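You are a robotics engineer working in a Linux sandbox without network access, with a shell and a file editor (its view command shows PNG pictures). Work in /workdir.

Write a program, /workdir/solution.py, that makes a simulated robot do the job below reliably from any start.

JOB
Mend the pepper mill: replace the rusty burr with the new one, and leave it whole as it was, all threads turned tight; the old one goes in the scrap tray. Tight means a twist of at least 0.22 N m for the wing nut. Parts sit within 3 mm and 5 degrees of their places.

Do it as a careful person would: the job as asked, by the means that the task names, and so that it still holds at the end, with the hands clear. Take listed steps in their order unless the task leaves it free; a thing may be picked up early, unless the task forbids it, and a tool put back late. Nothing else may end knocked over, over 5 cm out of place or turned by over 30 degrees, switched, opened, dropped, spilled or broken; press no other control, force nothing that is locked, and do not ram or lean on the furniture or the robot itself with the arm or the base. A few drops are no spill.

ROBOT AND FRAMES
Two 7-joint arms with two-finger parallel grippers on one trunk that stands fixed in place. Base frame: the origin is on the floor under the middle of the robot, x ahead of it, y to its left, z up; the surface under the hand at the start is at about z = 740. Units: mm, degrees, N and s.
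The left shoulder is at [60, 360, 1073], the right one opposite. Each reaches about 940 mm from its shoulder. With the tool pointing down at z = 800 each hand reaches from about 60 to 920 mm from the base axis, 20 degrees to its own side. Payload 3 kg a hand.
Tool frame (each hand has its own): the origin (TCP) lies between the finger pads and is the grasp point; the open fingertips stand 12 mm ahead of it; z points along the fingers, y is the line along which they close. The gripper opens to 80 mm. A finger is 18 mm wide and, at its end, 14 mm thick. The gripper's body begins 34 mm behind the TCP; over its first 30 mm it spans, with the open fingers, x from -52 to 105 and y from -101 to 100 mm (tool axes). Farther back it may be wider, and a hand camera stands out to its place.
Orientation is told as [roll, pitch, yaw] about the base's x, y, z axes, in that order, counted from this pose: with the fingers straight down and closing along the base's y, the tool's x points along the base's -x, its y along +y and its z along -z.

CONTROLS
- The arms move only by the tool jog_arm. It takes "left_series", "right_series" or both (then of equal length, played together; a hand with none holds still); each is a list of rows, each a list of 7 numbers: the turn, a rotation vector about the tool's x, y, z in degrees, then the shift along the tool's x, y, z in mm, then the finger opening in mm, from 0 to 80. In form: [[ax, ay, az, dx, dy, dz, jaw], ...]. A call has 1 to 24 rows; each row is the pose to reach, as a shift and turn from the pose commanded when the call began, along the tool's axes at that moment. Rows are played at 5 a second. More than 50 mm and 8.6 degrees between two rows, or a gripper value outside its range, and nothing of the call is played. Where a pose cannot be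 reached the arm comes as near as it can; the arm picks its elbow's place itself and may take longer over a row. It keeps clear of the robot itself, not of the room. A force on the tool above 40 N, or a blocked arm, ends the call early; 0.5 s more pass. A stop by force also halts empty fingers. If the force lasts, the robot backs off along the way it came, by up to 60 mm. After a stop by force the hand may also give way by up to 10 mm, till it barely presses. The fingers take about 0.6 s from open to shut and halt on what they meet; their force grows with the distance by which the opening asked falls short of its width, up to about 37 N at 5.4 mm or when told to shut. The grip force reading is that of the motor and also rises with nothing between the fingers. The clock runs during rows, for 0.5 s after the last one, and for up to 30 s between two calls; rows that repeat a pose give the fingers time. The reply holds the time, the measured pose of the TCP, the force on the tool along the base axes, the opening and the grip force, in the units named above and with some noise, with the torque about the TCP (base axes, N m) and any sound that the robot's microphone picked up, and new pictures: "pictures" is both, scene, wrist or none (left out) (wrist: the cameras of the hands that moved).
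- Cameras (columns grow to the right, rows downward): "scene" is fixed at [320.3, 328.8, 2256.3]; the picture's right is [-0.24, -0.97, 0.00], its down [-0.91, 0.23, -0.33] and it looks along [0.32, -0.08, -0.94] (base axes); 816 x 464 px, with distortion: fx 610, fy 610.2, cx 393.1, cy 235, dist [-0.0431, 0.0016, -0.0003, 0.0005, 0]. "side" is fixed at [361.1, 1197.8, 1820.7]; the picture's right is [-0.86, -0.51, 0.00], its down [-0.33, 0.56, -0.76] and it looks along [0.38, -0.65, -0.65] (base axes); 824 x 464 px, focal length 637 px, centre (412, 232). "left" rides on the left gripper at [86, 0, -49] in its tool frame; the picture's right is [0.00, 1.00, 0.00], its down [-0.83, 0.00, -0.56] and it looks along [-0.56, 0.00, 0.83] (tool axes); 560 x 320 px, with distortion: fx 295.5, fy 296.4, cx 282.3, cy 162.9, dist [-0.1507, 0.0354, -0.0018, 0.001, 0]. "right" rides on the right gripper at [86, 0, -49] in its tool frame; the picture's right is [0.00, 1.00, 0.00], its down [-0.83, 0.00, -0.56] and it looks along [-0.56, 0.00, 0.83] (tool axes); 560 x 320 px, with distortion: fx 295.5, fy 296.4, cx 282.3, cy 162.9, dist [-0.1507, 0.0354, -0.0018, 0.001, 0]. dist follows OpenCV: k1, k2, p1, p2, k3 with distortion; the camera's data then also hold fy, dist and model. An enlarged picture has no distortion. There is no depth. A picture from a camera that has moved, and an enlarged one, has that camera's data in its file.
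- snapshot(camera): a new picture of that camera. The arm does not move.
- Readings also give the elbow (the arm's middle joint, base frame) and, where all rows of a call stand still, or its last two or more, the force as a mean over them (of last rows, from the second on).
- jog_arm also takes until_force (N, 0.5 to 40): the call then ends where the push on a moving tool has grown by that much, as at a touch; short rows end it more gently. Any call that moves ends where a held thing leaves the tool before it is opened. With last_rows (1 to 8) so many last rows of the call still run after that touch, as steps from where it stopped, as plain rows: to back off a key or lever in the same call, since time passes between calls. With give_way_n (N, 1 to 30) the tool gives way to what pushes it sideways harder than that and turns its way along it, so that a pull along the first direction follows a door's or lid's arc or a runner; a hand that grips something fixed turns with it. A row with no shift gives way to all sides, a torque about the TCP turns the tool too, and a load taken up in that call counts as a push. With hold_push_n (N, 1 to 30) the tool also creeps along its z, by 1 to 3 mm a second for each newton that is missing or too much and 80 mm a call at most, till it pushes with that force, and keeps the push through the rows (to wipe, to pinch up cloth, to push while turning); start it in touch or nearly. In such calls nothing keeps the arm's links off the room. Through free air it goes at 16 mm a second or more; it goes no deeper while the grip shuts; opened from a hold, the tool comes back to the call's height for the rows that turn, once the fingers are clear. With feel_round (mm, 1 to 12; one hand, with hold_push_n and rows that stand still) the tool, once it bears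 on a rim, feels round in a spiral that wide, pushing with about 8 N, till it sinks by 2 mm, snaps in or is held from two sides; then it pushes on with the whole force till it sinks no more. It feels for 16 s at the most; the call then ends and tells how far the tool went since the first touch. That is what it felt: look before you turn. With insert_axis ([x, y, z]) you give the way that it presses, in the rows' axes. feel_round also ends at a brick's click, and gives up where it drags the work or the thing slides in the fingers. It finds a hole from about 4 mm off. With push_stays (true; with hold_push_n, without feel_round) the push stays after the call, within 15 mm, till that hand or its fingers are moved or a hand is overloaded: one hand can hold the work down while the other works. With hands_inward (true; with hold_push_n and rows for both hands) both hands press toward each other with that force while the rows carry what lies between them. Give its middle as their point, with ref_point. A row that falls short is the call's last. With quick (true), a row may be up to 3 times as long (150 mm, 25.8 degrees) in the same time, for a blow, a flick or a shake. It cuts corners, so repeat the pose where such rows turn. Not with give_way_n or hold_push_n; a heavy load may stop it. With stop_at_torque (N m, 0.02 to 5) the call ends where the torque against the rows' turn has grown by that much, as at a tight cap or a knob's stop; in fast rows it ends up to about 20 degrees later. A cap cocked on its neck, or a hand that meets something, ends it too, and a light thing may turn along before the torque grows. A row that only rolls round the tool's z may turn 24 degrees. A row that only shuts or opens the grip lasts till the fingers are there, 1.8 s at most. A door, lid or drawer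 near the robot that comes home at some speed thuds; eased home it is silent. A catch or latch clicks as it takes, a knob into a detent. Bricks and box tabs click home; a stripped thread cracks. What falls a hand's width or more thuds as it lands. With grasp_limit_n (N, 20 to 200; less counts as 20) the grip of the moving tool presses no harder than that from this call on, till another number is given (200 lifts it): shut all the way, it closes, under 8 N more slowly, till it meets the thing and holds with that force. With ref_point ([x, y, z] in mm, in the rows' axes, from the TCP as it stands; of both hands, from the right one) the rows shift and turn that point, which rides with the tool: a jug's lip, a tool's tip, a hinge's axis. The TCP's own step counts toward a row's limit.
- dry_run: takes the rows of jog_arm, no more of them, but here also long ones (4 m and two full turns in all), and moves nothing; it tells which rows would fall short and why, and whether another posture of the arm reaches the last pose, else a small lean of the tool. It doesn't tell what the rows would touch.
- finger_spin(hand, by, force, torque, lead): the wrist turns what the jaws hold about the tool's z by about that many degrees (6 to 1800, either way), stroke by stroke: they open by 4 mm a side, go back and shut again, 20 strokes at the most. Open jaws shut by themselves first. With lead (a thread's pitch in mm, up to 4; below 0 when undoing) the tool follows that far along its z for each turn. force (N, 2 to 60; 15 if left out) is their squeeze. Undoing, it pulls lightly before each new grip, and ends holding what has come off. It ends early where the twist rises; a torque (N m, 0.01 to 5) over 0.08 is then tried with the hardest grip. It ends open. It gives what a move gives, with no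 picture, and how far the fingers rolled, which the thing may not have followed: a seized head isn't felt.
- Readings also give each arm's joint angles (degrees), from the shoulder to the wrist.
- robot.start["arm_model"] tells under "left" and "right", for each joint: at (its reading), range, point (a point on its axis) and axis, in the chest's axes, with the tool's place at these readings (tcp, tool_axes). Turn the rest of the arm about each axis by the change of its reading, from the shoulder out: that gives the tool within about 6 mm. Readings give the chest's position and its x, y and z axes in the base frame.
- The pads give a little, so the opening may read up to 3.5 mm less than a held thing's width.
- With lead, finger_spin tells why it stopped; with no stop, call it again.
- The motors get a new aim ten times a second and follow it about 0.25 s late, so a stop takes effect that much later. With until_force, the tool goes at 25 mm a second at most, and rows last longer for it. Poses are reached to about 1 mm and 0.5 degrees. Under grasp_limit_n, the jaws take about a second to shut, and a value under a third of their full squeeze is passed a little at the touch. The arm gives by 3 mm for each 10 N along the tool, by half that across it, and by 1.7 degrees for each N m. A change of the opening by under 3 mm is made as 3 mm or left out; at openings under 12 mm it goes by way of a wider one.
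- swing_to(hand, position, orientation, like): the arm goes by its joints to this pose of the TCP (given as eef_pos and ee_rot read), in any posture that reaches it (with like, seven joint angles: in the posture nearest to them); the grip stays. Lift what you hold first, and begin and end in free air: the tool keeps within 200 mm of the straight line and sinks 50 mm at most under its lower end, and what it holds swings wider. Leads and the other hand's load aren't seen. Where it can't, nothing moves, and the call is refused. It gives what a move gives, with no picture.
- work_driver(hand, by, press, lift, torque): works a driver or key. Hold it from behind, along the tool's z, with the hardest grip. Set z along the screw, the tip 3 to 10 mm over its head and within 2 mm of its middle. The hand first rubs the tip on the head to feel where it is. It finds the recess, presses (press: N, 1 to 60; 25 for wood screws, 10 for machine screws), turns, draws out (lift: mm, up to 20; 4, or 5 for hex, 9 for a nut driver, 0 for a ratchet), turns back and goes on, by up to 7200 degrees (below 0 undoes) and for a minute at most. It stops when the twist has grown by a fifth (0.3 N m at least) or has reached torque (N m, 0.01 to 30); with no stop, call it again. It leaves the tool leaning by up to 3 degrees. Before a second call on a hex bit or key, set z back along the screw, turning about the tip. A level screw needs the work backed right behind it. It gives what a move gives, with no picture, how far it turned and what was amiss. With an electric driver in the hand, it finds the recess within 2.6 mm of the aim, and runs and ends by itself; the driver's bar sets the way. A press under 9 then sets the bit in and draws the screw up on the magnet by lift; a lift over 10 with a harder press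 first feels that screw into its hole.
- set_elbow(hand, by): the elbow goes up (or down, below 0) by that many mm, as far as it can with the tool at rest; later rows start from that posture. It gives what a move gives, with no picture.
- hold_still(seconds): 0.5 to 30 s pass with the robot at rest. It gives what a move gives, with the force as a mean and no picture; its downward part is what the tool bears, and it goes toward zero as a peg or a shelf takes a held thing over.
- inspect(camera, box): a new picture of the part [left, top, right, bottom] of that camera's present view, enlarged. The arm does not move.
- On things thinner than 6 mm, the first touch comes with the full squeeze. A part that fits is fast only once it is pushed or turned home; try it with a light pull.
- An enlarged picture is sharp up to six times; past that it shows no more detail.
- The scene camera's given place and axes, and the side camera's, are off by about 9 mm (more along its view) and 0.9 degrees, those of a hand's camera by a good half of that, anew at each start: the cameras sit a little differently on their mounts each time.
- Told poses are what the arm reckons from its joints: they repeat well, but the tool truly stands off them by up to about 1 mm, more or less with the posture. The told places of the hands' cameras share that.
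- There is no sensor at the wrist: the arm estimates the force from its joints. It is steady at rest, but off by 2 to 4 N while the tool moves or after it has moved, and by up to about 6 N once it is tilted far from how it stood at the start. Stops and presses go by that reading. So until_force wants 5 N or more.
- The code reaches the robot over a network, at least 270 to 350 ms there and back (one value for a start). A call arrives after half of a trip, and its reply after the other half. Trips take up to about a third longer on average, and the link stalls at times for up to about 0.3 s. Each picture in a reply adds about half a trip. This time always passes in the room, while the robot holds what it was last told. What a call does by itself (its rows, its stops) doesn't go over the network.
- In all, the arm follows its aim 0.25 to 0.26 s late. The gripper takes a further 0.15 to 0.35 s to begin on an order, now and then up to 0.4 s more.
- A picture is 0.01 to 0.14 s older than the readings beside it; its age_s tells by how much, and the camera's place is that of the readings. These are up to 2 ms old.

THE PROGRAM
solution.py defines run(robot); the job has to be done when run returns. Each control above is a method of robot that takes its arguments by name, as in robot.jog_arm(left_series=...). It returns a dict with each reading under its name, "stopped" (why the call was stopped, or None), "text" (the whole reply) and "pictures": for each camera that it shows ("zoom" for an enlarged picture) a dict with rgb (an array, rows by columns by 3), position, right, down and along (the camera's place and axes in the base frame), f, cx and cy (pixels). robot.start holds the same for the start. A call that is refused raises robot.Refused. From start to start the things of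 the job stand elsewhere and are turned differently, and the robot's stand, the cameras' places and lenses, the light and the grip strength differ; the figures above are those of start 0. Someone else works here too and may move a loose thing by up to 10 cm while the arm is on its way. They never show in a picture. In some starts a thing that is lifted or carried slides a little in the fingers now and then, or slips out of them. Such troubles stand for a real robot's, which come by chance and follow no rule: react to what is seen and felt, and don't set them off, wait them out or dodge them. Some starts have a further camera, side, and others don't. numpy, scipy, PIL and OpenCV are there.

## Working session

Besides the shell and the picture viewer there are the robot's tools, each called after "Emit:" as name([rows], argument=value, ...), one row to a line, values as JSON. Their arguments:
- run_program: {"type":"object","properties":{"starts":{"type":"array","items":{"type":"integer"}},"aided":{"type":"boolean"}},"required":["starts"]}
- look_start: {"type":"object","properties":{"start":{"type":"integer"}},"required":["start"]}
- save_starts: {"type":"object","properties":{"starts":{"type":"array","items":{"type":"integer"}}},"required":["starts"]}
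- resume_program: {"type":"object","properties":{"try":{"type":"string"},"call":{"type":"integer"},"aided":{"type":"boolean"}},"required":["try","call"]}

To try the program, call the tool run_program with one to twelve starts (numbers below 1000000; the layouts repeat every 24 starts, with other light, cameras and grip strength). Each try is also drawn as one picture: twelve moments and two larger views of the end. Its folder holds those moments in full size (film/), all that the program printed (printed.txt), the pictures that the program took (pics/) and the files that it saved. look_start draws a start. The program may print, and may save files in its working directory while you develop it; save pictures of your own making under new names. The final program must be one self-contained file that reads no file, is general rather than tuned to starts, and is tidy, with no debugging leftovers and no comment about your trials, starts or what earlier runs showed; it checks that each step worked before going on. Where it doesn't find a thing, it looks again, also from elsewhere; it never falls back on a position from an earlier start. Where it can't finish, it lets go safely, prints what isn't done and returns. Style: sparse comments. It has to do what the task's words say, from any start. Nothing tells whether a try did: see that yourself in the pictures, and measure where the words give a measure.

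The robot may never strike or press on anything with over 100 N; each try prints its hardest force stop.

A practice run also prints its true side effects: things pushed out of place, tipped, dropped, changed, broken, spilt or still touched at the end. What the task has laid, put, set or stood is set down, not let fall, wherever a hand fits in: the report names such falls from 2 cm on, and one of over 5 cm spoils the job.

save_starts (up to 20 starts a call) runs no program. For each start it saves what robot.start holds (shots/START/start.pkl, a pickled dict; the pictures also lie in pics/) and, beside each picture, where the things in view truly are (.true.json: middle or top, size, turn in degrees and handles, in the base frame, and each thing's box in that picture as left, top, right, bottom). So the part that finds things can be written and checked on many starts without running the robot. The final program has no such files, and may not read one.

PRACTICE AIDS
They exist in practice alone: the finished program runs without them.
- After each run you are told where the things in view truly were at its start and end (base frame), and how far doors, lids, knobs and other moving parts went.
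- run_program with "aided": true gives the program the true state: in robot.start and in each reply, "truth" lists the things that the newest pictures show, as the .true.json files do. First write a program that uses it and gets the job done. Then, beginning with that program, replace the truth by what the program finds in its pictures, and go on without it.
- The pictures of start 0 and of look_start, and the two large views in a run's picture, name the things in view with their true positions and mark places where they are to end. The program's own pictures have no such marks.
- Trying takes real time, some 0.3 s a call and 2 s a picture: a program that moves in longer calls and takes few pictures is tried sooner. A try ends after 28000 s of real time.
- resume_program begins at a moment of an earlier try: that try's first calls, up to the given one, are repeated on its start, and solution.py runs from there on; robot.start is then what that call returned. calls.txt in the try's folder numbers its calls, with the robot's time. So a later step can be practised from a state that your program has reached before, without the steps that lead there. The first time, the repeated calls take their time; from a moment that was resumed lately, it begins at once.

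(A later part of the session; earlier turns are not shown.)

```bash
cd /workdir && cat dev/src/30_arm.py && sed -n 1,400p dev/src/40_job.py
```

```text
# ---------------------------------------------------------------- arms

class Slipped(Trouble):
    """The held part is no longer in the fingers."""


class Blocked(Trouble):
    """The hand did not get to where it was sent."""


class Arm:
    def __init__(self, robot, side):
        self.robot, self.side, self.reply = robot, side, robot.start
        self.sign = 1 if side == "left" else -1
        model = robot.start["arm_model"][side]
        self.shoulder = np.add(robot.start["chest position"], model["point"][0])
        self.easy_joints = [float(angle) for angle in model["at"]]
        self.jaw, self.width = 80.0, None
        self.fix, self.tint = np.eye(4), None

    def read(self, name):
        return np.array(self.reply[f"{self.side}_{name}"], float)

    @property
    def pose(self):
        roll, pitch, yaw = self.read("ee_rot")
        return tool_at(self.read("eef_pos"), yaw, pitch, roll)

    @property
    def at(self):
        return self.read("eef_pos")

    @property
    def gap(self):
        return float(self.read("finger_gap"))

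    def bearing(self, point):
        return heading(np.asarray(point)[:2] - self.shoulder[:2])

    def angles(self, pose):
        """Roll, pitch and yaw, with the yaw unwound as the last joint's range requires."""
        roll, pitch, yaw = Rotation.from_matrix(pose[:3, :3] @ DOWN).as_euler("xyz", degrees=True)
        return np.array([roll, pitch, nearest(yaw, self.bearing(pose[:3, 3]) - 45 * self.sign)])

    def wrist(self, pose):
        """The flange and the middle of the wrist at a tool pose, counted from the shoulder."""
        axis = pose[:3, 2]
        flange = pose[:3, 3] - 207 * axis - self.shoulder
        across = flange - (flange @ axis) * axis
        return flange, flange - 88 * across / np.linalg.norm(across)

    def posture(self, pose):
        """The reach that is left over (mm) and the bend of the wrist (joint 6), the elbow being up."""
        axis, (flange, wrist) = pose[:3, 2], self.wrist(pose)
        span = np.linalg.norm(wrist)
        slope = np.arccos(min((393 ** 2 + span ** 2 - 327 ** 2) / (2 * 393 * span), 1)) - np.arcsin(wrist[2] / span)
        lean = np.arctan2(axis @ unit(heading(flange)), -axis[2])
        return 719 - span, 78 - np.degrees(slope + lean)

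    def forearm_clearance(self, pose, obstacles):
        """The wrist and the forearm's side bar, taken as a row of balls, against the table and the obstacles' corners."""
        flange, wrist = self.wrist(pose)
        aside = self.sign * np.cross(pose[:3, 2], flange - wrist) / 88
        back = 0.3 * UP - wrist / np.linalg.norm(wrist)
        balls = self.shoulder + np.array([flange, wrist, wrist + 45 * aside, *[wrist + 85 * aside + k * back for k in (0, 50, 100)]])
        corners = np.concatenate([apply(place, corners_of(solids)) for solids, place in obstacles])
        return min(np.linalg.norm(corners[:, None] - balls, axis=2).min(), balls[:, 2].min() - TABLE) - 55

    def reaches(self, pose):
        spare, bend = self.posture(pose)
        turn = self.sign * (self.angles(pose)[2] - self.bearing(pose[:3, 3]))
        return spare > 3 and bend > -30 and -197 < turn < 112 and apart(pose[:3, 3], self.shoulder) > 280

    def drawn_in(self, pose):
        """The pose, drawn toward the shoulder as far as the arm's reach demands."""
        while self.posture(pose)[0] < 5 and apart(pose[:3, 3], self.shoulder) > 400:
            pose = frame(-2 * unit(self.bearing(pose[:3, 3]))) @ pose
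        return pose

    def play(self, rows, **options):
        rows = [[float(value) for value in row] for row in rows]
        self.reply = self.robot.jog_arm(**{f"{self.side}_series": rows}, **options)
        self.jaw = rows[-1][6]
        stopped = self.reply["stopped"]
        if self.width is not None and self.jaw == 0:
            if stopped and "left the tool" in stopped:
                self.reply = self.robot.hold_still(seconds=0.8)
            if self.gap < 0.5 * self.width:
                self.width = None
                raise Slipped("a part slipped from the fingers")
        return stopped

    def shift(self, by, turn=0.0, pace=30.0, spin=8.0, rest=0, **options):
        """Go on from the commanded pose by a shift in base axes and a roll, counted as seen from above."""
        step = np.concatenate([-turn * UP, self.pose[:3, :3].T @ np.asarray(by, float)])
        count = int(np.ceil(max(np.linalg.norm(by) / pace, abs(turn) / spin, 1)))
        rows = [[*step * min(k + 1, count) / count, self.jaw] for k in range(min(count + rest, 24))]
        return self.play(rows, **options)

    def move(self, goal, jaw=None, pace=42.0, rest=0, **options):
        """Go straight to a pose. Returns why the move was stopped, if it was."""
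        jaw = self.jaw if jaw is None else jaw
        for _ in range(8):
            start = self.pose
            first, way = self.angles(start), goal[:3, 3] - start[:3, 3]
            turn = self.angles(goal) - first
            span = max(np.linalg.norm(way) / pace, np.hypot(abs(turn[0]) + abs(turn[2]), turn[1]) / 8.0)
            legs = int(span // 19) + 1
            count = int(np.ceil(span / legs + (span > 1)))
            speeds = np.minimum(1.0, 0.5 + np.minimum(np.arange(count), np.arange(count)[::-1])) if count > 2 else np.ones(max(count, 1))
            rows = []
            for share in np.cumsum(speeds) / speeds.sum() / legs:
                roll, pitch, yaw = first + share * turn
                step = inverse(start) @ tool_at(start[:3, 3] + share * way, yaw, pitch, roll)
                rows.append([*Rotation.from_matrix(step[:3, :3]).as_rotvec(degrees=True), *step[:3, 3], jaw])
            stopped = self.play(rows + rows[-1:] * rest * (legs == 1), **options)
            if stopped or legs == 1:
                return stopped
        return None

    def miss(self, goal):
        error = inverse(goal) @ self.pose
        return np.linalg.norm(error[:3, 3]), np.degrees(Rotation.from_matrix(error[:3, :3]).magnitude())

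    def go(self, goal, jaw=None, pace=42.0):
        """Move through free air and make sure of arriving."""
        for _ in range(2):
            stopped = self.move(goal, jaw, pace)
            far, turned_off = self.miss(goal)
            if far < 5 and turned_off < 3:
                return
            if stopped and "short" not in stopped:
                raise Blocked(f"the {self.side} hand was stopped on its way: {stopped}")
        if min(self.at[2], goal[2, 3]) > TABLE + 270:
            roll, pitch, yaw = self.angles(goal)
            with suppress(self.robot.Refused):
                self.reply = self.robot.swing_to(hand=self.side, position=goal[:3, 3].tolist(),
                                                 orientation=[roll, pitch, nearest(yaw, 0.0)], like=self.easy_joints)
                return
        raise Blocked(f"the {self.side} hand cannot get to {goal[:3, 3].round()}")

    def settle(self, goal):
        for _ in range(3):
            far, turned_off = self.miss(goal)
            if far < 0.45 and turned_off < 0.25:
                break
            self.move(goal, rest=1)

    def lower(self, goal, force=6.0):
        """Go down toward a pose till something is felt. Returns the height left."""
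        for _ in range(6):
            level = self.at[2]
            stopped = self.move(goal, pace=2.5 if level - goal[2, 3] < 45 else 4.5, until_force=force)
            if not stopped or level - self.at[2] < 1.5:
                break
        return self.at[2] - goal[2, 3]

    def travel(self, goal, jaw=None, height=990.0):
        """Go to a pose by way of a height that clears everything on the table."""
        if apart(self.at, goal[:3, 3]) > 25 or self.miss(goal)[1] > 20:
            if self.at[2] < height - 5:
                self.go(self.drawn_in(raised(self.pose, height - self.at[2])))
            if goal[2, 3] < height - 5:
                self.go(self.drawn_in(raised(goal, height - goal[2, 3])), jaw)
        self.go(goal, jaw)

    def set_jaw(self, opening):
        self.width = None
        self.play([[0, 0, 0, 0, 0, 0, opening]] * 2)

    def clasp(self, low, high):
        """Shut the fingers and tell whether they hold something of the expected width."""
        self.set_jaw(0.0)
        if low < self.gap < high:
            self.width = self.gap
        return self.width is not None

    def look(self):
        self.play([[0, 0, 0, 0, 0, 0, self.jaw]], pictures="wrist")
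        view = View(self.reply["pictures"][self.side], self.fix, self.tint)
        view.fingers = [(fingers(self.gap), self.pose)]
        return view

    def aimed_at(self, point, yaw, pitch, distance):
        """The tool pose from which the hand's camera has a point in the middle of its picture."""
        sight = np.array([86.0, 0.0, -49.0]) + distance * np.array([-0.56, 0.0, 0.83])
        return self.drawn_in(tool_at(point - tool_at((0, 0, 0), yaw, pitch)[:3, :3] @ sight, yaw, pitch))



# ---------------------------------------------------------------- the job

LEAD = 1.25 / 360
IN_HAND = (1, 0.3, 4, 1.5, 4, 2)
RINGS = [r * unit(a + 20 * r) for r, n in ((0, 1), (1.3, 6), (2.7, 10), (4.2, 14)) for a in np.arange(n) * 360 / n]
TWISTS = (0, 10, 20, 30, 40, 50, 5, 15, 25, 35, 45, 55)
HEX_PLAY = 7.0
ROUND_ABOUT = ((108, 0, 185), (18, 0, 185), (-72, 0, 185), (-152, 25, 200))


class OutOfReach(Trouble):
    """A loose part cannot be seen or gripped."""


def diameters(x, z, width):
    return [((x, 0, z), unit(angle), width) for angle in range(0, 180, 10)]


class Part:
    """`grips` are the usual tool poses in the part's frame, the best first, and `turn` is the handiest yaw for them.
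    `pinches` are further holds, as (middle, direction, width). `period` is the part's symmetry, `rise` frees it
    from the mill, `beside` is where it is best parked, counted from the mill, and `stance` is its tilt there."""

    def __init__(self, name, solids, grips, pinches, opening, width, turn, period, rise, beside, stance=0):
        self.name, self.solids, self.grips, self.pinches = name, solids, grips, pinches
        self.opening, self.width, self.turn, self.period = opening, width, turn, period
        self.rise, self.beside, self.stance = rise, beside, stance
        self.centre = np.average([solid.points.mean(axis=0) for solid in solids], 0, [solid.volume for solid in solids])
        self.home = self.pose = self.hold = self.arm = None
        self.lost = self.done = False

    @property
    def now(self):
        return self.pose if self.arm is None else self.arm.pose @ self.hold

    @property
    def mounted(self):
        return not self.lost and apart(self.now[:3, 3], self.home[:3, 3]) < 12 and tilt_of(self.now) < 25


def make_parts():
    x, y, z = np.eye(3)
    crank = Part("crank", CRANK, [tool_at((0, 0, 13.5), yaw) for yaw in (180, 0)],
                 diameters(0, 8, 23.5) + diameters(74, 22, 25) + [((38, 0, 2.5), y, 13.6), ((38, 0, 2.5), z, 5)],
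                 opening=45, width=23.7, turn=-170, period=360, rise=30, beside=(-100, 450))
    nuts = [Part("wing nut", NUT, [tool_at((0, 0, 13.3), 0)],
                 [((0, 0, 14.5), x, 36.5), ((0, 0, 6), y, 16.5), *[((0, -2 * s, 9), (0, 0.5 * s, 0.866), 19) for s in (-1, 1)]],
                 opening=44, width=16.0, turn=10, period=180, rise=20, beside=(-160, aside)) for aside in (350, 270)]
    bridge = Part("bridge", BRIDGE, [tool_at((0, 0, 25), 0)],
                  diameters(0, 18, 23.7) + [((along, 0, 5), *way) for along in (-45, -25, 25, 45) for way in ((y, 23.6), (z, 10))],
                  opening=45, width=23.7, turn=-80, period=180, rise=66, beside=(-170, 130))
    hopper = Part("hopper", HOPPER, [tool_at((-2, -44, 68.5), 0, -45)], diameters(0, 12, 56),
                  opening=18, width=4.1, turn=-72, period=15, rise=132, beside=(-20, 220))
    shank = [pinch for height in (55, 75, 100) for pinch in diameters(0, height, 11.8)]
    rusty = Part("rusty burr", burr_solids("rust"), [tool_at((0, 0, 63), 0, -60) @ frame(-3 * UP)], shank,
                 opening=36, width=11.6, turn=-10, period=5, rise=30, beside=(-170, -300), stance=97)
    burr = Part("new burr", burr_solids("steel"),
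                [tool_at((0, 0, 104), 0, -25), tool_at((0, 0, 97), 0, -45), tool_at((0, 0, 73), 0, -50) @ frame(-5.5 * UP)],
                shank, opening=40, width=11.8, turn=10, period=5, rise=30, beside=(-170, 0), stance=97)
    return crank, *nuts, bridge, hopper, rusty, burr


class Job:
    def __init__(self, robot):
        self.robot = robot
        self.left, self.right = Arm(robot, "left"), Arm(robot, "right")
        self.parts = make_parts()
        self.crank, *self.nuts, self.bridge, self.hopper, self.rusty, self.burr = self.parts
        self.mill = self.tray = self.block = self.spare_block = None
        self.table, self.strokes, self.to_do, self.failed_grips = TABLE, 0, [], []
        self.chance = np.random.default_rng(0)

    def things(self, *without):
        things = [(solids, pose) for solids, pose in ((BASE, self.mill), (TRAY_WALLS, self.tray), (BLOCK, self.block),
                                                      (BLOCK, self.spare_block)) if solids not in without]
        things += [(part.solids, part.now) for part in self.parts if part not in without and not part.lost]
        return [(solids, pose) for solids, pose in things if pose is not None]

    def owner(self, part):
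        return self.right if part is self.rusty else self.left

    def withdraw(self, arm):
        rest = tool_at(arm.shoulder + (320, 140 * arm.sign, 25), 0)
        if arm.miss(rest)[0] > 20:
            arm.travel(rest, height=1050)

    def make_room(self, arm):
        self.withdraw(self.right if arm is self.left else self.left)

    def view_of(self, arm, point, turn, pitch, distance):
        """A picture of a point, the hand turned from the arm's bearing."""
        self.make_room(arm)
        for more in range(0, 200, 20):
            pose = arm.aimed_at(point, arm.bearing(point) + turn * arm.sign, pitch, distance + more)
            if pose[2, 3] > TABLE + 240 or clearance(apply(pose, hand_points(arm.jaw)), self.things()) > 28:
                break
        arm.travel(pose)
        return arm.look()

    # ------------------------------------------------------------ finding

    def overviews(self):
        """Pictures of the whole table, first from the fixed cameras and then from the hands."""
        for camera in ("scene", "side"):
            if camera in self.robot.start["pictures"]:
                self.withdraw(self.right)
                self.withdraw(self.left)
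                yield View(self.robot.snapshot(camera=camera)["pictures"][camera], np.eye(4))
        for arm, bearing in product((self.left, self.right), (-30, -5, 20)):
            yield self.view_of(arm, (arm.shoulder + 720 * unit(bearing * arm.sign)) * (1, 1, 0) + TABLE * UP, 0, 10, 450)

    def survey(self):
        seen = []
        for view in self.overviews():
            seen.append(view)
< truncated lines 307-326 >
...0, 240))]
        pose, share = fit(TOP, pose, views, (10, 10, 10, 0, 0, 5), reach=10, camera_slack=(5, 5, 5, 0.6, 0.6, 0.6))
        note("mill", pose, share)  #DEV
        if share < 0.45:
            return False
        arm.fix, self.table = inverse(view.told) @ view.pose, pose[2, 3]
        self.mill = frame(pose[:3, 3], nearest(yaw_of(pose), arm.bearing(pose[:3, 3]) - 90, 180))
        places = ((0, 171), (-60, 142), (60, 142), (0, 132), (0, 68), (0, 53), (0, 53))
        for part, (x, z) in zip(self.parts, places):
            part.home = self.mill @ frame((x, 0, z))
            part.pose = None if part is self.burr else part.home
        for part in (self.crank, *self.nuts):
            pose, share = self.pointing(part, views[2:6])
            part.home = part.pose = frame(part.home[:3, 3], yaw_of(pose))
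            note("first " + part.name, pose, share)  #DEV
        return True

    def pointing(self, part, views):
        """Fit the crank or a wing nut at its place, whichever way it points."""
        marks = CRANK[2:3] if part is self.crank else NUT
        masks = [colour_mask(view, marks) for view in views]
        turns = [part.home @ frame(yaw=yaw) for yaw in range(0, part.period, 5)]
        best = max(turns, key=lambda turn: sum(overlap(view, marks, turn, *mask) for view, mask in zip(views, masks)))
        return fit(part.solids, best, views, (0.5, 0.5, 3, 1, 3, 5), reach=4, others=self.things(part))

    def adjust_right_camera(self):
        arm = self.right
        views = [self.view_of(arm, apply(self.mill, 130 * UP), *stand) for stand in ((70, -10, 300), (0, -25, 240), (-70, -10, 300))]
        _, share = fit(TOP, self.mill, views, (0,) * 6, reach=10, camera_slack=(5, 5, 5, 0.6, 0.6, 0.6))
        note("right camera", inverse(views[0].told) @ views[0].pose, share)  #DEV
        if share > 0.35:
            arm.fix, arm.tint = inverse(views[0].told) @ views[0].pose, views[0].tint

    def seek(self, arm, solids, seen, confirm, name):
        """Take a closer look at whatever may be a thing, till it is confirmed."""
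        for view in chain(seen, self.overviews()):
            tried = []
            for score, pose in sightings(view, solids, self.things()):
                place = pose[:3, 3]
                if score > 0.3 and 400 < apart(place, arm.shoulder) < 930 and all(apart(place, old) > 40 for old in tried):
                    tried.append(place)
                    with suppress(Blocked):
                        pose = confirm(self.view_of(arm, place, 0, 0, 340))
                        if pose is not None:
                            return pose
        raise Trouble(f"the {name} is not to be seen")

    def tray_in(self, view):
        known = self.things(TRAY_WALLS)
        for score, pose in sightings(view, TRAY, known)[:2]:
            pose, share = fit(TRAY, pose, [view], (8, 8, 0, 0, 0, 8), reach=12, others=known)
            note("tray", pose, share, score)  #DEV
            if score > 0.5 and share > 0.35:
                return pose
        return None

    def block_in(self, view):
        """The block in which the new burr stands."""
        known = self.things(self.burr, BLOCK)
        for score, pose in sightings(view, BLOCK, known)[:3]:
            pose, share = fit(STOCK, pose, [view], (8, 8, 0, 0, 0, 10), reach=10, others=known)
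            ring = view.project(apply(pose, [13 * unit(a) + 21 * UP for a in range(0, 360, 30)]))
            wood = likeness(view.sample(ring[None]), view.table)["wood"].mean()
            note("block", pose, share, score, wood)  #DEV
            if score > 0.3 and share > 0.45:
                if wood < 0.4:
                    return pose
                self.spare_block = pose
        return None

    def in_block(self, part):
        return part is self.burr and apart(part.pose[:3, 3], self.block[:3, 3]) < 5 and tilt_of(part.pose) < 10

    def sighted(self, part, view):
        """Bring a resting part's pose up to date from a picture, if it is about where it was."""
        if self.in_block(part):
            pose, share = fit(STOCK, self.block, [view], (3, 3, 0, 0, 0, 4), reach=5, others=self.things(part, BLOCK))
            note("sighted block", pose, share)  #DEV
            if share > 0.45:
                self.block, part.pose = pose, pose @ inverse(self.block) @ part.pose
            return share > 0.45
        slack = (3, 3, 0, 0, 0, 4 * (part.period >= 180)) if tilt_of(part.pose) < 1 else (1.5, 1.5, 0.5, 2, 2, 3)
        pose, share = fit(part.solids, part.pose, [view], slack, 4, frame(apply(part.pose, part.centre)), self.things(part))
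        note("sighted " + part.name, pose, share, part.pose)  #DEV
        if share > 0.35:
            part.pose = pose
        return share > 0.35

    def search(self, part):
        """Find a part that is not where it was, however it lies."""
        last = apply(part.pose, part.centre) * (1, 1, 0) + self.table * UP
        arm, known, tried = self.arm_for(last), self.things(part), []
        stocked, part.lost = self.in_block(part), True
        if not stocked and apart(last, part.home[:3, 3]) < 60 and self.examine(part, apply(part.home, part.centre)):
            return
        around = (self.view_of(arm, last, *stand) for stand in ((0, 15, 430), (-80, 5, 430), (70, 5, 430), (-170, 20, 430)))
        for view in chain(around, self.overviews()):
            block = self.block_in(view) if stocked else None
            if block is not None:
                self.block, part.pose, part.lost = block, raised(block, 5), False
                return
            spots = sorted(patches(view, part.solids, known), key=lambda entry: apart(entry[1], last) / 250 - entry[0])
            for spot in [spot for _, spot in spots if all(apart(spot, old) > 35 for old in tried)][:2]:
                tried.append(spot)
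                with suppress(Blocked):
                    if len(tried) < 16 and self.examine(part, spot):
                        return
        raise OutOfReach(f"the {part.name} is not to be found")

    def arm_for(self, spot):
        return self.left if spot[1] > -50 else self.right

    def examine(self, part, spot):
        """Look at a spot from three sides, and take down the part's pose if it is there."""
        arm, known, length = self.arm_for(spot), self.things(part), length_of(part.solids)
        views = [self.view_of(arm, spot, turn, pitch, np.clip(4 * length, 190, 340)) for turn, pitch in ((70, 0), (0, 15), (-80, 0))]
        hints = [raised(part.home, by) @ frame(yaw=yaw) for by in (0, 7, 14) for yaw in range(0, part.period, 10)]
        pose, cover, share = locate(part.solids, views, known, spot, hints * (apart(spot, part.home[:3, 3]) < 60))
        note("examine " + part.name, pose, cover, share, spot, tilt_of(pose), lowest(part.solids, pose))  #DEV
        if cover < 0.4 or share < 0.35:
            return False
        if lowest(part.solids, pose) < self.table + 3:
            pose = frame(pose[:3, 3], yaw_of(pose)) if tilt_of(pose) < 10 else pose
            pose = raised(pose, self.table - lowest(part.solids, pose))
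        part.pose, part.lost = pose, False
        return True

    def on_table(self, part):
        return not part.lost and lowest(part.solids, part.pose) < self.table + 6

    # ------------------------------------------------------------ gripping

    def room(self, arm, part, tool, opening):
        """The hand's least distance from other things on its way down to a grip; negative where it cannot get there."""
        if not (arm.reaches(tool) and arm.reaches(raised(tool, 25))) or tool[2, 3] - sag(tool, opening) < self.table - 1:
            return -np.inf
        way = (tool, raised(tool, 25), *[raised(tool, by) @ frame(-35 * UP) for by in (25, 70)])
        known = self.things(part)
        room = min(clearance(np.concatenate([apply(pose, hand_points(opening)) for pose in way]), known),
                   arm.forearm_clearance(tool, known))
        failed = any(hand is arm and np.abs((tool - old)[:3] * (60, 60, 60, 1)).max() < 12 for hand, old in self.failed_grips)
        return min(room, -0.5) if failed else room

    def best_grip(self, arm, part, pose, grips):
        """Of the part's like poses and the grips, the handiest pair that leaves the hand room, with that room."""
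        def awkward(tool):
            return abs(nearest(arm.angles(tool)[2] - arm.bearing(tool[:3, 3]) - part.turn * arm.sign, 0)) + 600 * abs(tool[2, 1])

        enough, best = 12 if part.stance else 1, (pose, grips[0], -np.inf)
        for grip in grips:
            tools = [pose @ frame(yaw=turn) @ grip for turn in range(0, 360, part.period)]
            for tool in sorted([tool for tool in tools if abs(tool[2, 1]) < 0.4 and tool[2, 2] < -0.45], key=awkward):
                room = self.room(arm, part, tool, part.opening)
                if room > best[2] + 0.5 or room >= enough:
                    best = tool @ inverse(grip), grip, room
                if room >= enough:
                    return best
        return best

    def grasp(self, arm, part, grip, widths, opening):
        """Shut the fingers on a part after a last look at it, and tell whether they hold it."""
        self.make_room(arm)
        before, tool = part.pose, part.pose @ grip
        try:
            arm.travel(arm.drawn_in(raised(tool, 25) @ frame(-35 * UP)), opening)
            if not self.sighted(part, arm.look()):
                self.search(part)
                return False
            if np.linalg.norm((part.pose @ grip - tool)[:3, 3]) > 4 or abs(yaw_of(part.pose @ inverse(before))) > 5:
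                return False
            tool = part.pose @ grip
            tool = raised(tool, max(self.table + sag(tool, opening) - tool[2, 3], 0))
            arm.go(raised(tool, 25))
            if arm.lower(tool, force=9) < 2.5:
                arm.settle(tool)
                if arm.clasp(*widths):
                    part.arm, part.hold = arm, inverse(tool) @ part.pose
                    note("clasp " + part.name, arm.gap, arm.pose, tool)  #DEV
                    return True
        except Blocked as trouble:
            note("BLOCKED " + part.name, trouble)  #DEV
        note("missed " + part.name, arm.gap, arm.pose, tool)  #DEV
        self.failed_grips.append((arm, tool))
        arm.set_jaw(opening)
        arm.shift(25 * UP, pace=8)
        self.search(part)
        return False

    def take(self, part):
        """Get a part into its usual grip."""
        arm = self.owner(part)
        if part.lost:
            self.search(part)
        for attempt in range(12):
            threaded = part in self.nuts and part.mounted
            pose, grip, room = self.best_grip(arm, part, part.pose, [raised(grip, 2.7 * threaded) for grip in part.grips])
            note("grip " + part.name, pose, room)  #DEV
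            part.pose = pose
            if not threaded and (room < -1 or attempt in (5, 9)):
                self.rearrange(part, *self.any_pinch(part))
            elif tilt_of(pose) > 25 and not part.stance:
                self.rearrange(part, arm, grip, part.width, arm.angles(grip)[1])
            elif self.grasp(arm, part, grip, (part.width - 2.5, part.width + 2.5), part.opening):
                return
        raise OutOfReach(f"the {part.name} cannot be gripped")

    def skew_pinches(self, part):
        """Pinches from all sides, which turn the part as the fingers shut."""
        points, pinches = filling(part.solids), []
        for middle, angle in product({tuple(part.centre), *[pinch[0] for pinch in part.pinches]}, range(0, 180, 20)):
            across, along = unit(angle) @ part.pose[:3, :3], unit(angle + 90) @ part.pose[:3, :3]
            between = (points[np.abs((points - middle) @ along) < 9] - middle) @ across
            if len(between) and np.ptp(between) < 62:
                pinches.append((middle + across * (between.min() + between.max()) / 2, across, np.ptp(between)))
        return pinches

    def pinch_plans(self, part, pinches):
        """Ways to pinch a part and lay it down nearer to its stance, as (cost, grip, width, the tool's last pitch)."""
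        pitches = np.arange(-60, 61, 4)
        ups = np.array([tool_at((0, 0, 0), 0, pitch)[2, :3] for pitch in pitches])
        sags = np.array([sag(tool_at((0, 0, 0), 0, pitch), 40) for pitch in pitches])
        corners, plans = corners_of(part.solids), []
        for (middle, direction, width), side in product(pinches, (-1, 1)):
            spot, across = apply(part.pose, middle), side * part.pose[:3, :3] @ direction
            if abs(across[2]) > 0.35:
                continue
            for pitch in pitches:
                attitude = frame(spot, heading(across) - 90, roll=np.degrees(np.arcsin(across[2]))) @ tool_at((0, 0, 0), 0, pitch)
                floor = self.table + 0.3 + sag(attitude, width + 14)
                for along, up in product((-8, -4, 0, 4, 8), (0, 6)):
                    tool = frame(along * unit(heading(across) - 90) + max(up, floor - spot[2]) * UP) @ attitude
                    x, _, z = apply(inverse(tool), spot)
                    if min(9 - abs(x), 12 - z) < 2 or z < -6:
                        continue
                    hold = inverse(tool) @ part.pose
                    heights = -(apply(hold, corners) @ ups.T).min(axis=0)
                    tilts = np.degrees(np.arccos(np.clip(ups @ hold[:3, 2], -1, 1)))
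                    weight = apply(hold, part.centre)
                    costs = (np.maximum(abs(tilts - part.stance), 8) + heights + ups @ weight + 0.1 * abs(pitches)
                             + 10 * np.maximum(sags - heights, 0))
                    cost = (costs.min() + 0.1 * abs(pitch) + 60 * abs(across[2]) - 1.5 * min(9 - abs(x), 12 - z, 6)
                            + 0.15 * np.linalg.norm(weight))
                    plans.append((cost, inverse(hold), width, pitches[costs.argmin()]))
        return plans

    def free_pinch(self, part, pinches):
        itself = [(part.solids, part.pose)]
        options = [(cost + 25 * (arm is not self.owner(part)) + 4 * self.chance.random(), arm, *plan)
                   for cost, *plan in self.pinch_plans(part, pinches) for arm in (self.left, self.right)]
        for _, arm, grip, width, pitch in sorted(options, key=lambda option: option[0]):
            tool, opening = part.pose @ grip, width + 14
            if self.room(arm, part, tool, opening) > 1.5:
                way = [apply(raised(tool, by), hand_points(opening)) for by in (0, 8, 16)] + [apply(tool, finger_points(width + 3))]
                if clearance(np.concatenate(way), itself) > 1:
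                    return arm, grip, width, pitch
        return None

    def any_pinch(self, part):
        plan = self.free_pinch(part, part.pinches) or self.free_pinch(part, self.skew_pinches(part))
        if plan is None:
            raise OutOfReach(f"the {part.name} lies where no hand can take it")
        return plan

    def rearrange(self, part, arm, grip, width, pitch):
```

```bash
cd /workdir && sed -n 400,830p dev/src/40_job.py
```

```text
    def rearrange(self, part, arm, grip, width, pitch):
        """Take a part by a grip and lay it in the open, the tool turned to a pitch."""
        note("rearrange " + part.name, part.pose, arm.side, part.pose @ grip, width, pitch)  #DEV
        place = self.free_place(arm, part, part.beside if arm is self.owner(part) else (-170, -130), -85, grip, pitch)
        if self.grasp(arm, part, grip, (2.5, width + 4), width + 14):
            arm.shift(25 * UP, pace=8)
            self.set_down(part, place)
            self.search(part)

    # ------------------------------------------------------------ carrying

    def check_hold(self, part):
        """See how the part sits in the fingers, and tell whether it has swung round in them."""
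        arm, before = part.arm, part.now
        view, pivot = arm.look(), frame(arm.at, yaw_of(arm.pose))
        solids, slack = part.solids, IN_HAND
        if part is self.burr:
            solids, slack = solids[1:2], (0.2, 0.2, 4, 0, 6 * (tilt_of(part.pose) > 20), 0)
        pose, share = fit(solids, before, [view], slack, 7, pivot)
        if share < 0.5:
            mask = colour_mask(view, part.solids, self.things(part), 0)
            swings = [arm.pose @ frame(slide * UP, pitch=pitch) @ part.hold for pitch in range(-90, 91, 6) for slide in (0, 6)]
            for swing in sorted(swings, key=lambda swing: -overlap(view, part.solids, swing, *mask))[:3]:
                other, other_share = fit(solids, swing, [view], slack, 7, pivot)
                if other_share > max(share + 0.15, 0.5):
                    pose, share = other, other_share
        note("hold " + part.name, inverse(arm.pose) @ pose, share, inverse(pivot) @ pose, inverse(pivot) @ before)  #DEV
        if share > 0.35:
            part.hold = inverse(arm.pose) @ pose
        return tilt_of(inverse(before) @ part.now) > 8

    def lift(self, part):
        mounted = part.mounted
        if mounted and part in self.nuts:
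            self.unscrew(part)
        part.arm.shift((part.rise if mounted else 25) * UP, pace=8)

    def carry(self, part, pose, above):
        """Bring the held part over a pose."""
        goal = pose @ inverse(part.hold)
        hang = max(goal[2, 3] - lowest(part.solids, pose), part.arm.at[2] - lowest(part.solids, part.now))
        part.arm.travel(raised(goal, above), height=self.table + (180 if part.stance else 205) + hang)

    def release(self, part):
        arm, part.pose, part.arm = part.arm, part.now, None
        arm.set_jaw(min(max(part.opening, arm.gap + 14), 80))
        arm.shift(25 * UP, pace=8)
        arm.go(arm.drawn_in(arm.pose @ frame(-35 * UP)))

    def free_place(self, arm, part, beside, turn, grip, pitch):
        """A pose on bare table near a spot beside the mill, with room for the hand at a turn from its bearing."""
        wish, known, corners = self.mill[:3, 3] + (*beside, 0), self.things(part), corners_of(part.solids)
        spots = [spot for spot in wish + lattice((-240, 240), (-240, 240), (0, 0), 20)
                 if all(480 < apart(spot, hand.shoulder) < 725 for hand in (arm, self.owner(part)))]
        for stand in ((0, 15, 430), (-60, 15, 480), (60, 15, 480)):
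            view = self.view_of(arm, wish, *stand)
            bare = likeness(cv2.medianBlur(view.rgb, 5), view.table)["table"] > 0.4
            for spot in sorted(spots, key=lambda spot: apart(spot, wish)):
                pose = tool_at((0, 0, 0), arm.bearing(spot) + turn * arm.sign, pitch) @ inverse(grip)
                low, high = apply(pose, corners).min(axis=0), apply(pose, corners).max(axis=0)
                offset = spot - np.append((low + high)[:2] / 2, low[2])
                pose, ground = frame(offset) @ pose, offset + lattice(*zip(low[:2] - 25, high[:2] + 25), (low[2], low[2]), 6)
                pixels = view.project(ground)
                if (view.shows(pixels).all() and bare[tuple(pixels.astype(int).T[::-1])].mean() > 0.97
                        and clearance(ground + 5 * UP, known) > 10 and arm.reaches(pose @ grip)
                        and clearance(apply(pose @ grip, hand_points(part.opening)), known) > 15):
                    note("place for " + part.name, pose)  #DEV
                    return pose
        raise Trouble(f"there is no room for the {part.name}")

    def usual_place(self, part):
        grip = part.grips[0] if part.arm is None else inverse(part.hold)
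        if part is self.burr:
            return frame(self.block[:3, 3] + 5 * UP, self.left.bearing(self.block[:3, 3]) - yaw_of(grip @ tool_at((0, 0, 0), 0)))
        return self.free_place(self.owner(part), part, part.beside, part.turn, grip, self.left.angles(grip)[1] + part.stance)

    def set_down(self, part, pose):
        arm = part.arm
        goal = pose @ inverse(part.hold)
        self.carry(part, pose, 40)
        for _ in range(3):
            swung = self.check_hold(part)
            better = pose @ inverse(part.hold)
            if not swung or self.room(arm, part, raised(better, 3), arm.gap) > 0:
                goal = better
            if not swung:
                break
            goal = raised(goal, self.table - lowest(part.solids, goal @ part.hold))
            arm.go(raised(goal, 40))
        arm.go(raised(goal, 20))
        height = arm.lower(raised(goal, -8)) - 8
        note("set down " + part.name, height)  #DEV
        if height > 12:
            raise Blocked(f"something lies where the {part.name} was to go")
        self.release(part)
        if tilt_of(part.pose) < 10:
            part.pose = frame((*part.pose[:2, 3], pose[2, 3]), yaw_of(part.pose))

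    def handle(self, part, deliver, settled=lambda part: False):
        """Take a part and deliver it, beginning anew wherever it slips away or does not get there."""
        for _ in range(8):
            try:
                if part.arm is None:
                    self.take(part)
                if deliver(part):
                    return
            except Slipped:
                arm, part.pose, part.arm = part.arm, part.now, None
                note("SLIPPED " + part.name, part.pose)  #DEV
                arm.set_jaw(part.opening)
                self.search(part)
                if settled(part):
                    return
            except Blocked as trouble:
                note("BLOCKED " + part.name, trouble)  #DEV
                for arm in (self.left, self.right):
                    if arm.at[2] < self.table + 220:
                        with suppress(Slipped):
                            arm.shift(30 * UP, pace=8)
        raise Trouble(f"the {part.name} does not get to its place")

    def park(self, part):
        place = self.usual_place(part)

        def lay_aside(part):
            self.lift(part)
            pose, _, room = self.best_grip(part.arm, part, place, [inverse(part.hold)])
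            self.set_down(part, pose if room > 0 else self.usual_place(part))
            return True

        self.handle(part, lay_aside, self.on_table)

    def take_off(self, part):
        """Park a part of the mill. If it falls where the other parts bar the way, it is left for later."""
        if part.mounted:
            part.done = False
            try:
                self.park(part)
            except OutOfReach:
                note("LEFT FOR LATER " + part.name)  #DEV
                if part.mounted:
                    raise

    def clear_base(self):
        """Fetch whatever has fallen onto the mill."""
        for part in self.parts[:5]:
            if not self.on_table(part):
                self.search(part)
            if not self.on_table(part):
                self.park(part)

    def insert(self, part, home):
        """Lower the held part into place, trying round about wherever it bears too early."""
        arm, slack = part.arm, 10.5 if part in self.nuts else 3.5
        tries = [(offset, 0) for offset in RINGS]
        if part is self.crank:
            sense = 1 if arm.angles(arm.pose)[2] < arm.bearing(arm.at) - 45 else -1
            tries = [(offset, sense * twist) for offset, twist in zip(RINGS[:1] * 5 + RINGS[:7] * 2 + RINGS, cycle(TWISTS))]
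        centre, level, count = home, np.inf, 0
        while count < len(tries):
            offset, twist = tries[count]
            aim = frame(offset) @ centre
            goal = aim @ frame(yaw=twist) @ inverse(part.hold)
            if level < np.inf:
                arm.shift(4 * UP)
            arm.settle(raised(goal, min(level + 4.5, part.rise)))
            height = arm.lower(raised(goal, -4)) - 4
            if slack < height < level - 4:
                self.check_hold(part)
                height = part.now[2, 3] - home[2, 3]
            note("insert " + part.name, height, offset, twist)  #DEV
            if height < slack:
                if part is self.crank:
                    for turn in (-twist - HEX_PLAY, 2 * HEX_PLAY, -HEX_PLAY):
                        arm.shift(0.2 * UP, turn, spin=5)
                return True
            if height < level - 1.2:
                centre, level, count = aim, height, 0
            count += 1
        return False

    def mount(self, part):
        arm = part.arm
        self.lift(part)
        for _ in range(3):
            home, _, room = self.best_grip(arm, part, part.home, [inverse(part.hold)])
            if part in self.nuts:
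                home, room = frame(home[:3, 3], arm.bearing(home[:3, 3]) + 100), 0
            note("mount " + part.name, home, room)  #DEV
            if room < -3:
                break
            self.carry(part, home, part.rise + 3)
            if not self.check_hold(part):
                break
        if room < -3 or not self.insert(part, home):
            arm.shift(part.rise * UP, pace=8)
            self.set_down(part, self.usual_place(part))
            return False
        if part in self.nuts:
            self.screw(part)
        self.release(part)
        return self.seated(part, home)

    def seated(self, part, home):
        """See whether a part that has just been let go sits in its place."""
        views = []
        for stands in (ROUND_ABOUT[2:0:-1], ROUND_ABOUT[::3]):
            views += [self.view_of(self.left, apply(self.mill, 145 * UP), *stand) for stand in stands]
            if part in (self.crank, *self.nuts):
                pose, share = self.pointing(part, views)
            else:
                pose, share = fit(part.solids, home, views, (1, 1, 3, 2, 2, 3), reach=5, others=self.things(part))
            note("seated " + part.name, pose, share, inverse(home) @ pose)  #DEV
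            askew = part is self.crank and abs(yaw_of(inverse(home) @ pose)) > 4
            if share > 0.35 and np.linalg.norm((pose - home)[:3, 3]) < 3.2 and tilt_of(pose) < 5 and not askew:
                part.pose = frame(home[:3, 3], yaw_of(pose))
                return True
        if share > 0.5:
            part.pose = pose
        else:
            self.search(part)
        return False

    def put_on(self, part):
        if not part.done:
            self.handle(part, self.mount)
            part.done = True

    # ------------------------------------------------------------ threads

    def wind_back(self, nut, turn, rise=0.0):
        """Let go of the nut and turn the hand half round."""
        self.left.width = None
        self.left.play([[0, 0, 0, 0, 0, -rise, 0], [0, 0, 0, 0, 0, -rise, nut.opening]]
                       + [[0, 0, -turn * k / 8, 0, 0, -rise, nut.opening] for k in range(1, 9)])

    def stroke(self, turn, after=(), **options):
        """Grip the nut and turn it along its thread."""
        arm = self.left
        rows = [[0, 0, -turn * k / 8, 0, 0, -LEAD * turn * k / 8, 0] for k in range(9)]
        stopped = arm.play(rows + [np.add(rows[-1], (0, 0, 0, 0, 0, -rise, 0)) for rise in after], **options)
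        if not 11 < arm.gap < 24:
            raise Slipped("the wing nut is not in the fingers")
        return stopped

    def unscrew(self, nut):
        arm = self.left
        turn = np.clip(arm.bearing(arm.at) + 100 - arm.angles(arm.pose)[2], 0, 188)
        for stroke in range(24):
            level = arm.at[2] + LEAD * turn
            self.stroke(turn, after=(4.5, 4.5))
            note("undo", stroke, arm.at[2] - level, arm.at, arm.gap)  #DEV
            if arm.at[2] - level > 2.8:
                arm.width, self.strokes = arm.gap, max(self.strokes, stroke)
                return
            turn = 180
            sink = 0.6 * (stroke < 4)
            self.wind_back(nut, -turn, -4.5 - sink)
            nut.hold = frame(-sink * UP) @ nut.hold
        raise Trouble("the wing nut does not come off")

    def screw(self, nut):
        """Run a nut that lies on its stud down the thread, and tighten it."""
        arm = self.left
        arm.set_jaw(nut.opening)
        arm.settle(tool_at(nut.home[:3, 3] + 23 * UP, arm.angles(arm.pose)[2]))
        arm.set_jaw(0)
        arm.shift(-UP)
        for stroke in range(self.strokes - 2):
            stopped = self.stroke(-180, stop_at_torque=0.7)
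            note("do", stroke, arm.at, arm.angles(arm.pose), arm.gap, arm.read("wrist_torque"), stopped)  #DEV
            if stopped:
                break
            self.wind_back(nut, 180)
        self.tighten(nut)

    def tighten(self, nut):
        arm = self.left
        end = arm.bearing(arm.at) - 80
        for _ in range(30):
            if arm.angles(arm.pose)[2] < end + 10:
                self.wind_back(nut, 180)
            if not arm.clasp(11, 24):
                raise Slipped("the wing nut is not in the fingers")
            stopped = None
            while not stopped and arm.angles(arm.pose)[2] > end + 5:
                turn = max(end - arm.angles(arm.pose)[2], -92)
                stopped = arm.shift(LEAD * turn * UP, turn, spin=4, stop_at_torque=0.55)
            note("do slowly", arm.at, arm.angles(arm.pose), arm.gap, arm.read("wrist_torque"), stopped)  #DEV
            if stopped and self.resists(nut):
                return
        raise Trouble("the wing nut does not get tight")

    def resists(self, nut):
        """Twist the nut on by small steps, let go and tell whether it was tight."""
        arm = self.left
        for _ in range(8):
            arm.shift((0, 0, 0), -3, rest=2)
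            twist = arm.read("wrist_torque")[2]
            note("twist", twist, arm.gap, arm.angles(arm.pose))  #DEV
            if twist > 0.95:
                break
        arm.set_jaw(nut.opening)
        note("tight", twist, arm.read("wrist_torque")[2])  #DEV
        return twist - arm.read("wrist_torque")[2] > 0.65

    def retighten(self):
        """One nut rocks the bridge a little under the other, so both are tried once more."""
        arm = self.left
        for nut in self.nuts[::-1]:
            place = nut.home[:3, 3]
            tool = tool_at(place + 16 * UP, nearest(yaw_of(nut.pose), arm.bearing(place) + 20, 180))
            arm.travel(raised(tool, 30), nut.opening, height=place[2] + 68)
            arm.lower(tool, force=9)
            arm.settle(tool)
            self.tighten(nut)
            arm.shift(30 * UP, pace=10)

    # ------------------------------------------------------------ steps

    def in_tray(self, part):
        points = apply(inverse(self.tray) @ part.pose, corners_of(part.solids))
        return np.all(np.abs(points).max(axis=0) < (92, 62, 48))

    def lay_in_tray(self, part):
        arm = self.right
        self.lift(part)
        if arm.angles(arm.pose)[1] < -20:
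            arm.go(arm.drawn_in(raised(arm.pose, 1000 - arm.at[2])))
            arm.go(tool_at((self.tray[0, 3] - 50, self.tray[1, 3], 1000), 0, -20))
        for _ in range(4):
            along = nearest(yaw_of(self.tray), 170, 180)
            goal = tool_at(self.tray[:3, 3] - 3 * unit(along) + 23 * UP, along, 33)
            arm.travel(frame(60 * unit(along)) @ raised(goal, 170), height=930)
            tray, share = fit(TRAY, self.tray, [arm.look()], (6, 6, 0, 0, 0, 5), reach=10, others=self.things(TRAY_WALLS))
            note("tray again", tray, share)  #DEV
            if share > 0.4:
                break
            arm.go(arm.drawn_in(frame(110 * unit(along - 90)) @ raised(arm.pose, 90)))
            tray = self.tray_in(arm.look())
            self.tray = self.tray if tray is None else tray
        else:
            raise Trouble("the scrap tray is not to be found")
        goal, self.tray = tray @ inverse(self.tray) @ goal, tray
        arm.go(raised(goal, 60))
        arm.go(raised(goal, 30))
        height = arm.lower(raised(goal, -12))
        note("tray touch", height - 12)  #DEV
        self.release(part)
        if not self.sighted(part, arm.look()):
            self.search(part)
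        return self.in_tray(part)

    def scrap(self):
        """Lay the rusty burr in the tray. Should it fall in, it is laid down anew if a hand can get at it."""
        if not self.rusty.done:
            try:
                self.handle(self.rusty, self.lay_in_tray)
            except OutOfReach:
                if self.rusty.lost or not self.in_tray(self.rusty):
                    raise
            self.rusty.done = True

    def steps(self):
        near, far = self.nuts
        return [("take off the crank", self.take_off, self.crank),
                ("take off the first wing nut", self.take_off, near),
                ("take off the second wing nut", self.take_off, far),
                ("take off the bridge", self.take_off, self.bridge),
                ("take off the hopper", self.take_off, self.hopper),
                ("clear the base", self.clear_base),
                ("lay the rusty burr in the tray", self.scrap),
                ("put in the new burr", self.put_on, self.burr),
                ("put on the hopper", self.put_on, self.hopper),
                ("put on the bridge", self.put_on, self.bridge),
                ("screw on the first wing nut", self.put_on, far),
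                ("screw on the second wing nut", self.put_on, near),
                ("tighten both wing nuts fully", self.retighten),
                ("put on the crank", self.put_on, self.crank)]

    def mend(self):
        """Work through the steps. A part that has fallen into the mill is got out by taking the mill apart again."""
        self.to_do = [("find the mill, the tray and the new burr", self.survey)] + self.steps()
        self.to_do = self.to_do[resume(self):]  #DEV
        spare_rounds = 2
        while self.to_do:
            checkpoint(self, 15 - len(self.to_do), self.to_do[0][0])  #DEV
            _, action, *parts = self.to_do[0]
            try:
                action(*parts)
                self.to_do.pop(0)
            except OutOfReach as trouble:
                note("OUT OF REACH", trouble)  #DEV
                if not (spare_rounds and parts and apart(parts[0].pose[:3, 3], self.mill[:3, 3]) < 200):
                    raise
                self.to_do, spare_rounds = self.steps(), spare_rounds - 1

    def finish(self):
        """Put down whatever is still held and take the hands away."""
        for part in self.parts:
            if part.arm is not None:
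                with suppress(Trouble, self.robot.Refused):
                    if not part.mounted:
                        self.set_down(part, self.usual_place(part))
            if part.arm is not None:
                with suppress(Trouble, self.robot.Refused):
                    part.arm.lower(raised(part.arm.pose, self.table - part.arm.at[2]))
                    self.release(part)
        for arm in (self.left, self.right):
            with suppress(Trouble, self.robot.Refused):
                self.withdraw(arm)


def run(robot):
    robot = Logged(robot)  #DEV
    job = Job(robot)
    robot.job = job  #DEV
    try:
        job.mend()
        print("The mill is mended.")
    except Exception as trouble:
        print(f"Stopped: {trouble}. Not done: {'; '.join(step[0] for step in job.to_do)}.")
        note("GAVE UP", traceback.format_exc())  #DEV
    job.finish()
    robot.snapshot(camera="scene")  #DEV
```

```bash
cd /workdir && sed -n 112,145p dev/src/40_job.py; cat runs/034_start8/log.txt | tail -40; cat runs/034_start8/printed.txt | tail
```

```text
            yield self.view_of(arm, (arm.shoulder + 720 * unit(bearing * arm.sign)) * (1, 1, 0) + TABLE * UP, 0, 10, 450)

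    def survey(self):
        seen = []
        for view in self.overviews():
            seen.append(view)
            found = sightings(view, TOP)
            if found and found[0][0] > 0.4 and self.measure_mill(found[0][1]):
                break
        else:
            raise Trouble("the mill is not to be seen")
        self.adjust_right_camera()
        self.tray = self.seek(self.right, TRAY, seen, self.tray_in, "scrap tray")
        self.block = self.seek(self.left, BLOCK, seen, self.block_in, "new burr")
        self.burr.pose = raised(self.block, 5)

    def measure_mill(self, rough):
        """Fit the mill and the hand camera's mounting to views from all round."""
        arm = self.left
        view = self.view_of(arm, apply(rough, 145 * UP), 18, 0, 280)
        found = sightings(view, TOP)
        if not found or found[0][0] < 0.35:
            return False
        arm.tint = view.tint
        pose, _ = fit(TOP, found[0][1], [view], (10, 10, 0, 0, 0, 8), reach=14)
        views = [view] + [self.view_of(arm, apply(pose, 145 * UP), *stand) for stand in ((18, -35, 250), *ROUND_ABOUT, (-72, -30, 240))]
        pose, share = fit(TOP, pose, views, (10, 10, 10, 0, 0, 5), reach=10, camera_slack=(5, 5, 5, 0.6, 0.6, 0.6))
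        note("mill", pose, share)  #DEV
        if share < 0.45:
            return False
        arm.fix, self.table = inverse(view.told) @ view.pose, pose[2, 3]
        self.mill = frame(pose[:3, 3], nearest(yaw_of(pose), arm.bearing(pose[:3, 3]) - 90, 180))
        places = ((0, 171), (-60, 142), (60, 142), (0, 132), (0, 68), (0, 53), (0, 53))
        for part, (x, z) in zip(self.parts, places):
 148  383.5       truth wing nut (639.0, 390.0, 791.0) -9.00 0 (780.0, 801.0)
 148  383.5 hold wing nut T[0.1 0.1 13.6 | -0.1 0.1 -0.1] 1.00 [0.1 -0.1 -13.6 | 0.2 0.2 -179.9] [0.1 -0.0 -13.8 | 0.1 0.0 -179.9]
 151  389.7 set down wing nut -0.84
 154  394.2 ===== 4 take off the bridge
 157  399.5       truth wing nut (640.0, 389.0, 750.0) -10.00 0 (740.0, 761.0)
 157  399.5 place for bridge [629.6 249.7 741.3 | 0.0 0.0 -91.0]
 157  399.5 grip bridge [799.6 119.7 873.3 | 0.0 0.0 -90.1] 2.00
 160  405.5 sighted bridge [799.7 120.3 873.3 | 0.0 0.0 -90.2] 0.84 [799.6 119.7 873.3 | 0.0 0.0 -90.1]
 166  416.2 clasp bridge 23.80 T[799.9 120.5 898.6 | 0.1 0.0 -90.3] T[799.7 120.3 898.3 | 0.0 0.0 -90.2]
 171  425.5       truth red bridge (630.0, 248.0, 791.0) -90.00 0 (780.0, 802.0)
 171  425.5 hold bridge T[0.2 -0.2 24.2 | 0.3 -0.4 -0.3] 0.98 [0.1 0.1 -24.2 | -0.1 -0.5 -179.7] [-0.0 -0.1 -25.0 | 0.2 -0.1 180.0]
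 174  431.5 set down bridge 0.91
 177  436.1 ===== 5 take off the hopper
 180  442.6       truth red bridge (629.0, 249.0, 751.0) -91.00 0 (740.0, 762.0)
 180  442.6 place for hopper [779.6 339.7 741.3 | 0.0 0.0 -73.6]
 180  442.6 grip hopper [799.6 119.7 809.3 | 0.0 0.0 -90.1] 5.35
 183  451.0 sighted hopper [799.8 120.9 809.3 | 0.0 0.0 -90.1] 0.53 [799.6 119.7 809.3 | 0.0 0.0 -90.1]
 189  462.6 clasp hopper 4.10 T[755.9 122.7 878.7 | 0.1 -44.6 -90.5] T[755.8 123.0 877.8 | -0.0 -45.0 -90.1]
 192  469.7 STOP stopped in row 4 (left hand): the held thing left the tool; the commanded pose is now the measured one
 193  471.5 SOUND heard: thud
 193  471.5 SLIPPED hopper [789.5 239.5 947.2 | 0.1 -0.1 -81.3]
 196  477.7       truth green hopper (161.0, 89.0, 86.0) -65.00 77 (23.0, 150.0)
 211  516.8       truth green hopper (161.0, 89.0, 86.0) -66.00 77 (23.0, 150.0)
 220  537.0 LEFT FOR LATER hopper 
 220  537.0 ===== 6 clear the base
 247  604.3 OUT OF REACH the hopper is not to be found
 247  604.3 GAVE UP Traceback (most recent call last):
  File "solution.py", line 1559, in run
    job.mend()
    ~~~~~~~~^^
  File "solution.py", line 1530, in mend
    action(*parts)
    ~~~~~~^^^^^^^^
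  File "solution.py", line 1288, in clear_base
    self.search(part)
    ~~~~~~~~~~~^^^^^^
  File "solution.py", line 985, in search
    raise OutOfReach(f"the {part.name} is not to be found")
<run_path>.OutOfReach: the hopper is not to be found

Stopped: the hopper is not to be found. Not done: clear the base; lay the rusty burr in the tray; put in the new burr; put on the hopper; put on the bridge; screw on the first wing nut; screw on the second wing nut; tighten both wing nuts fully; put on the crank.
```

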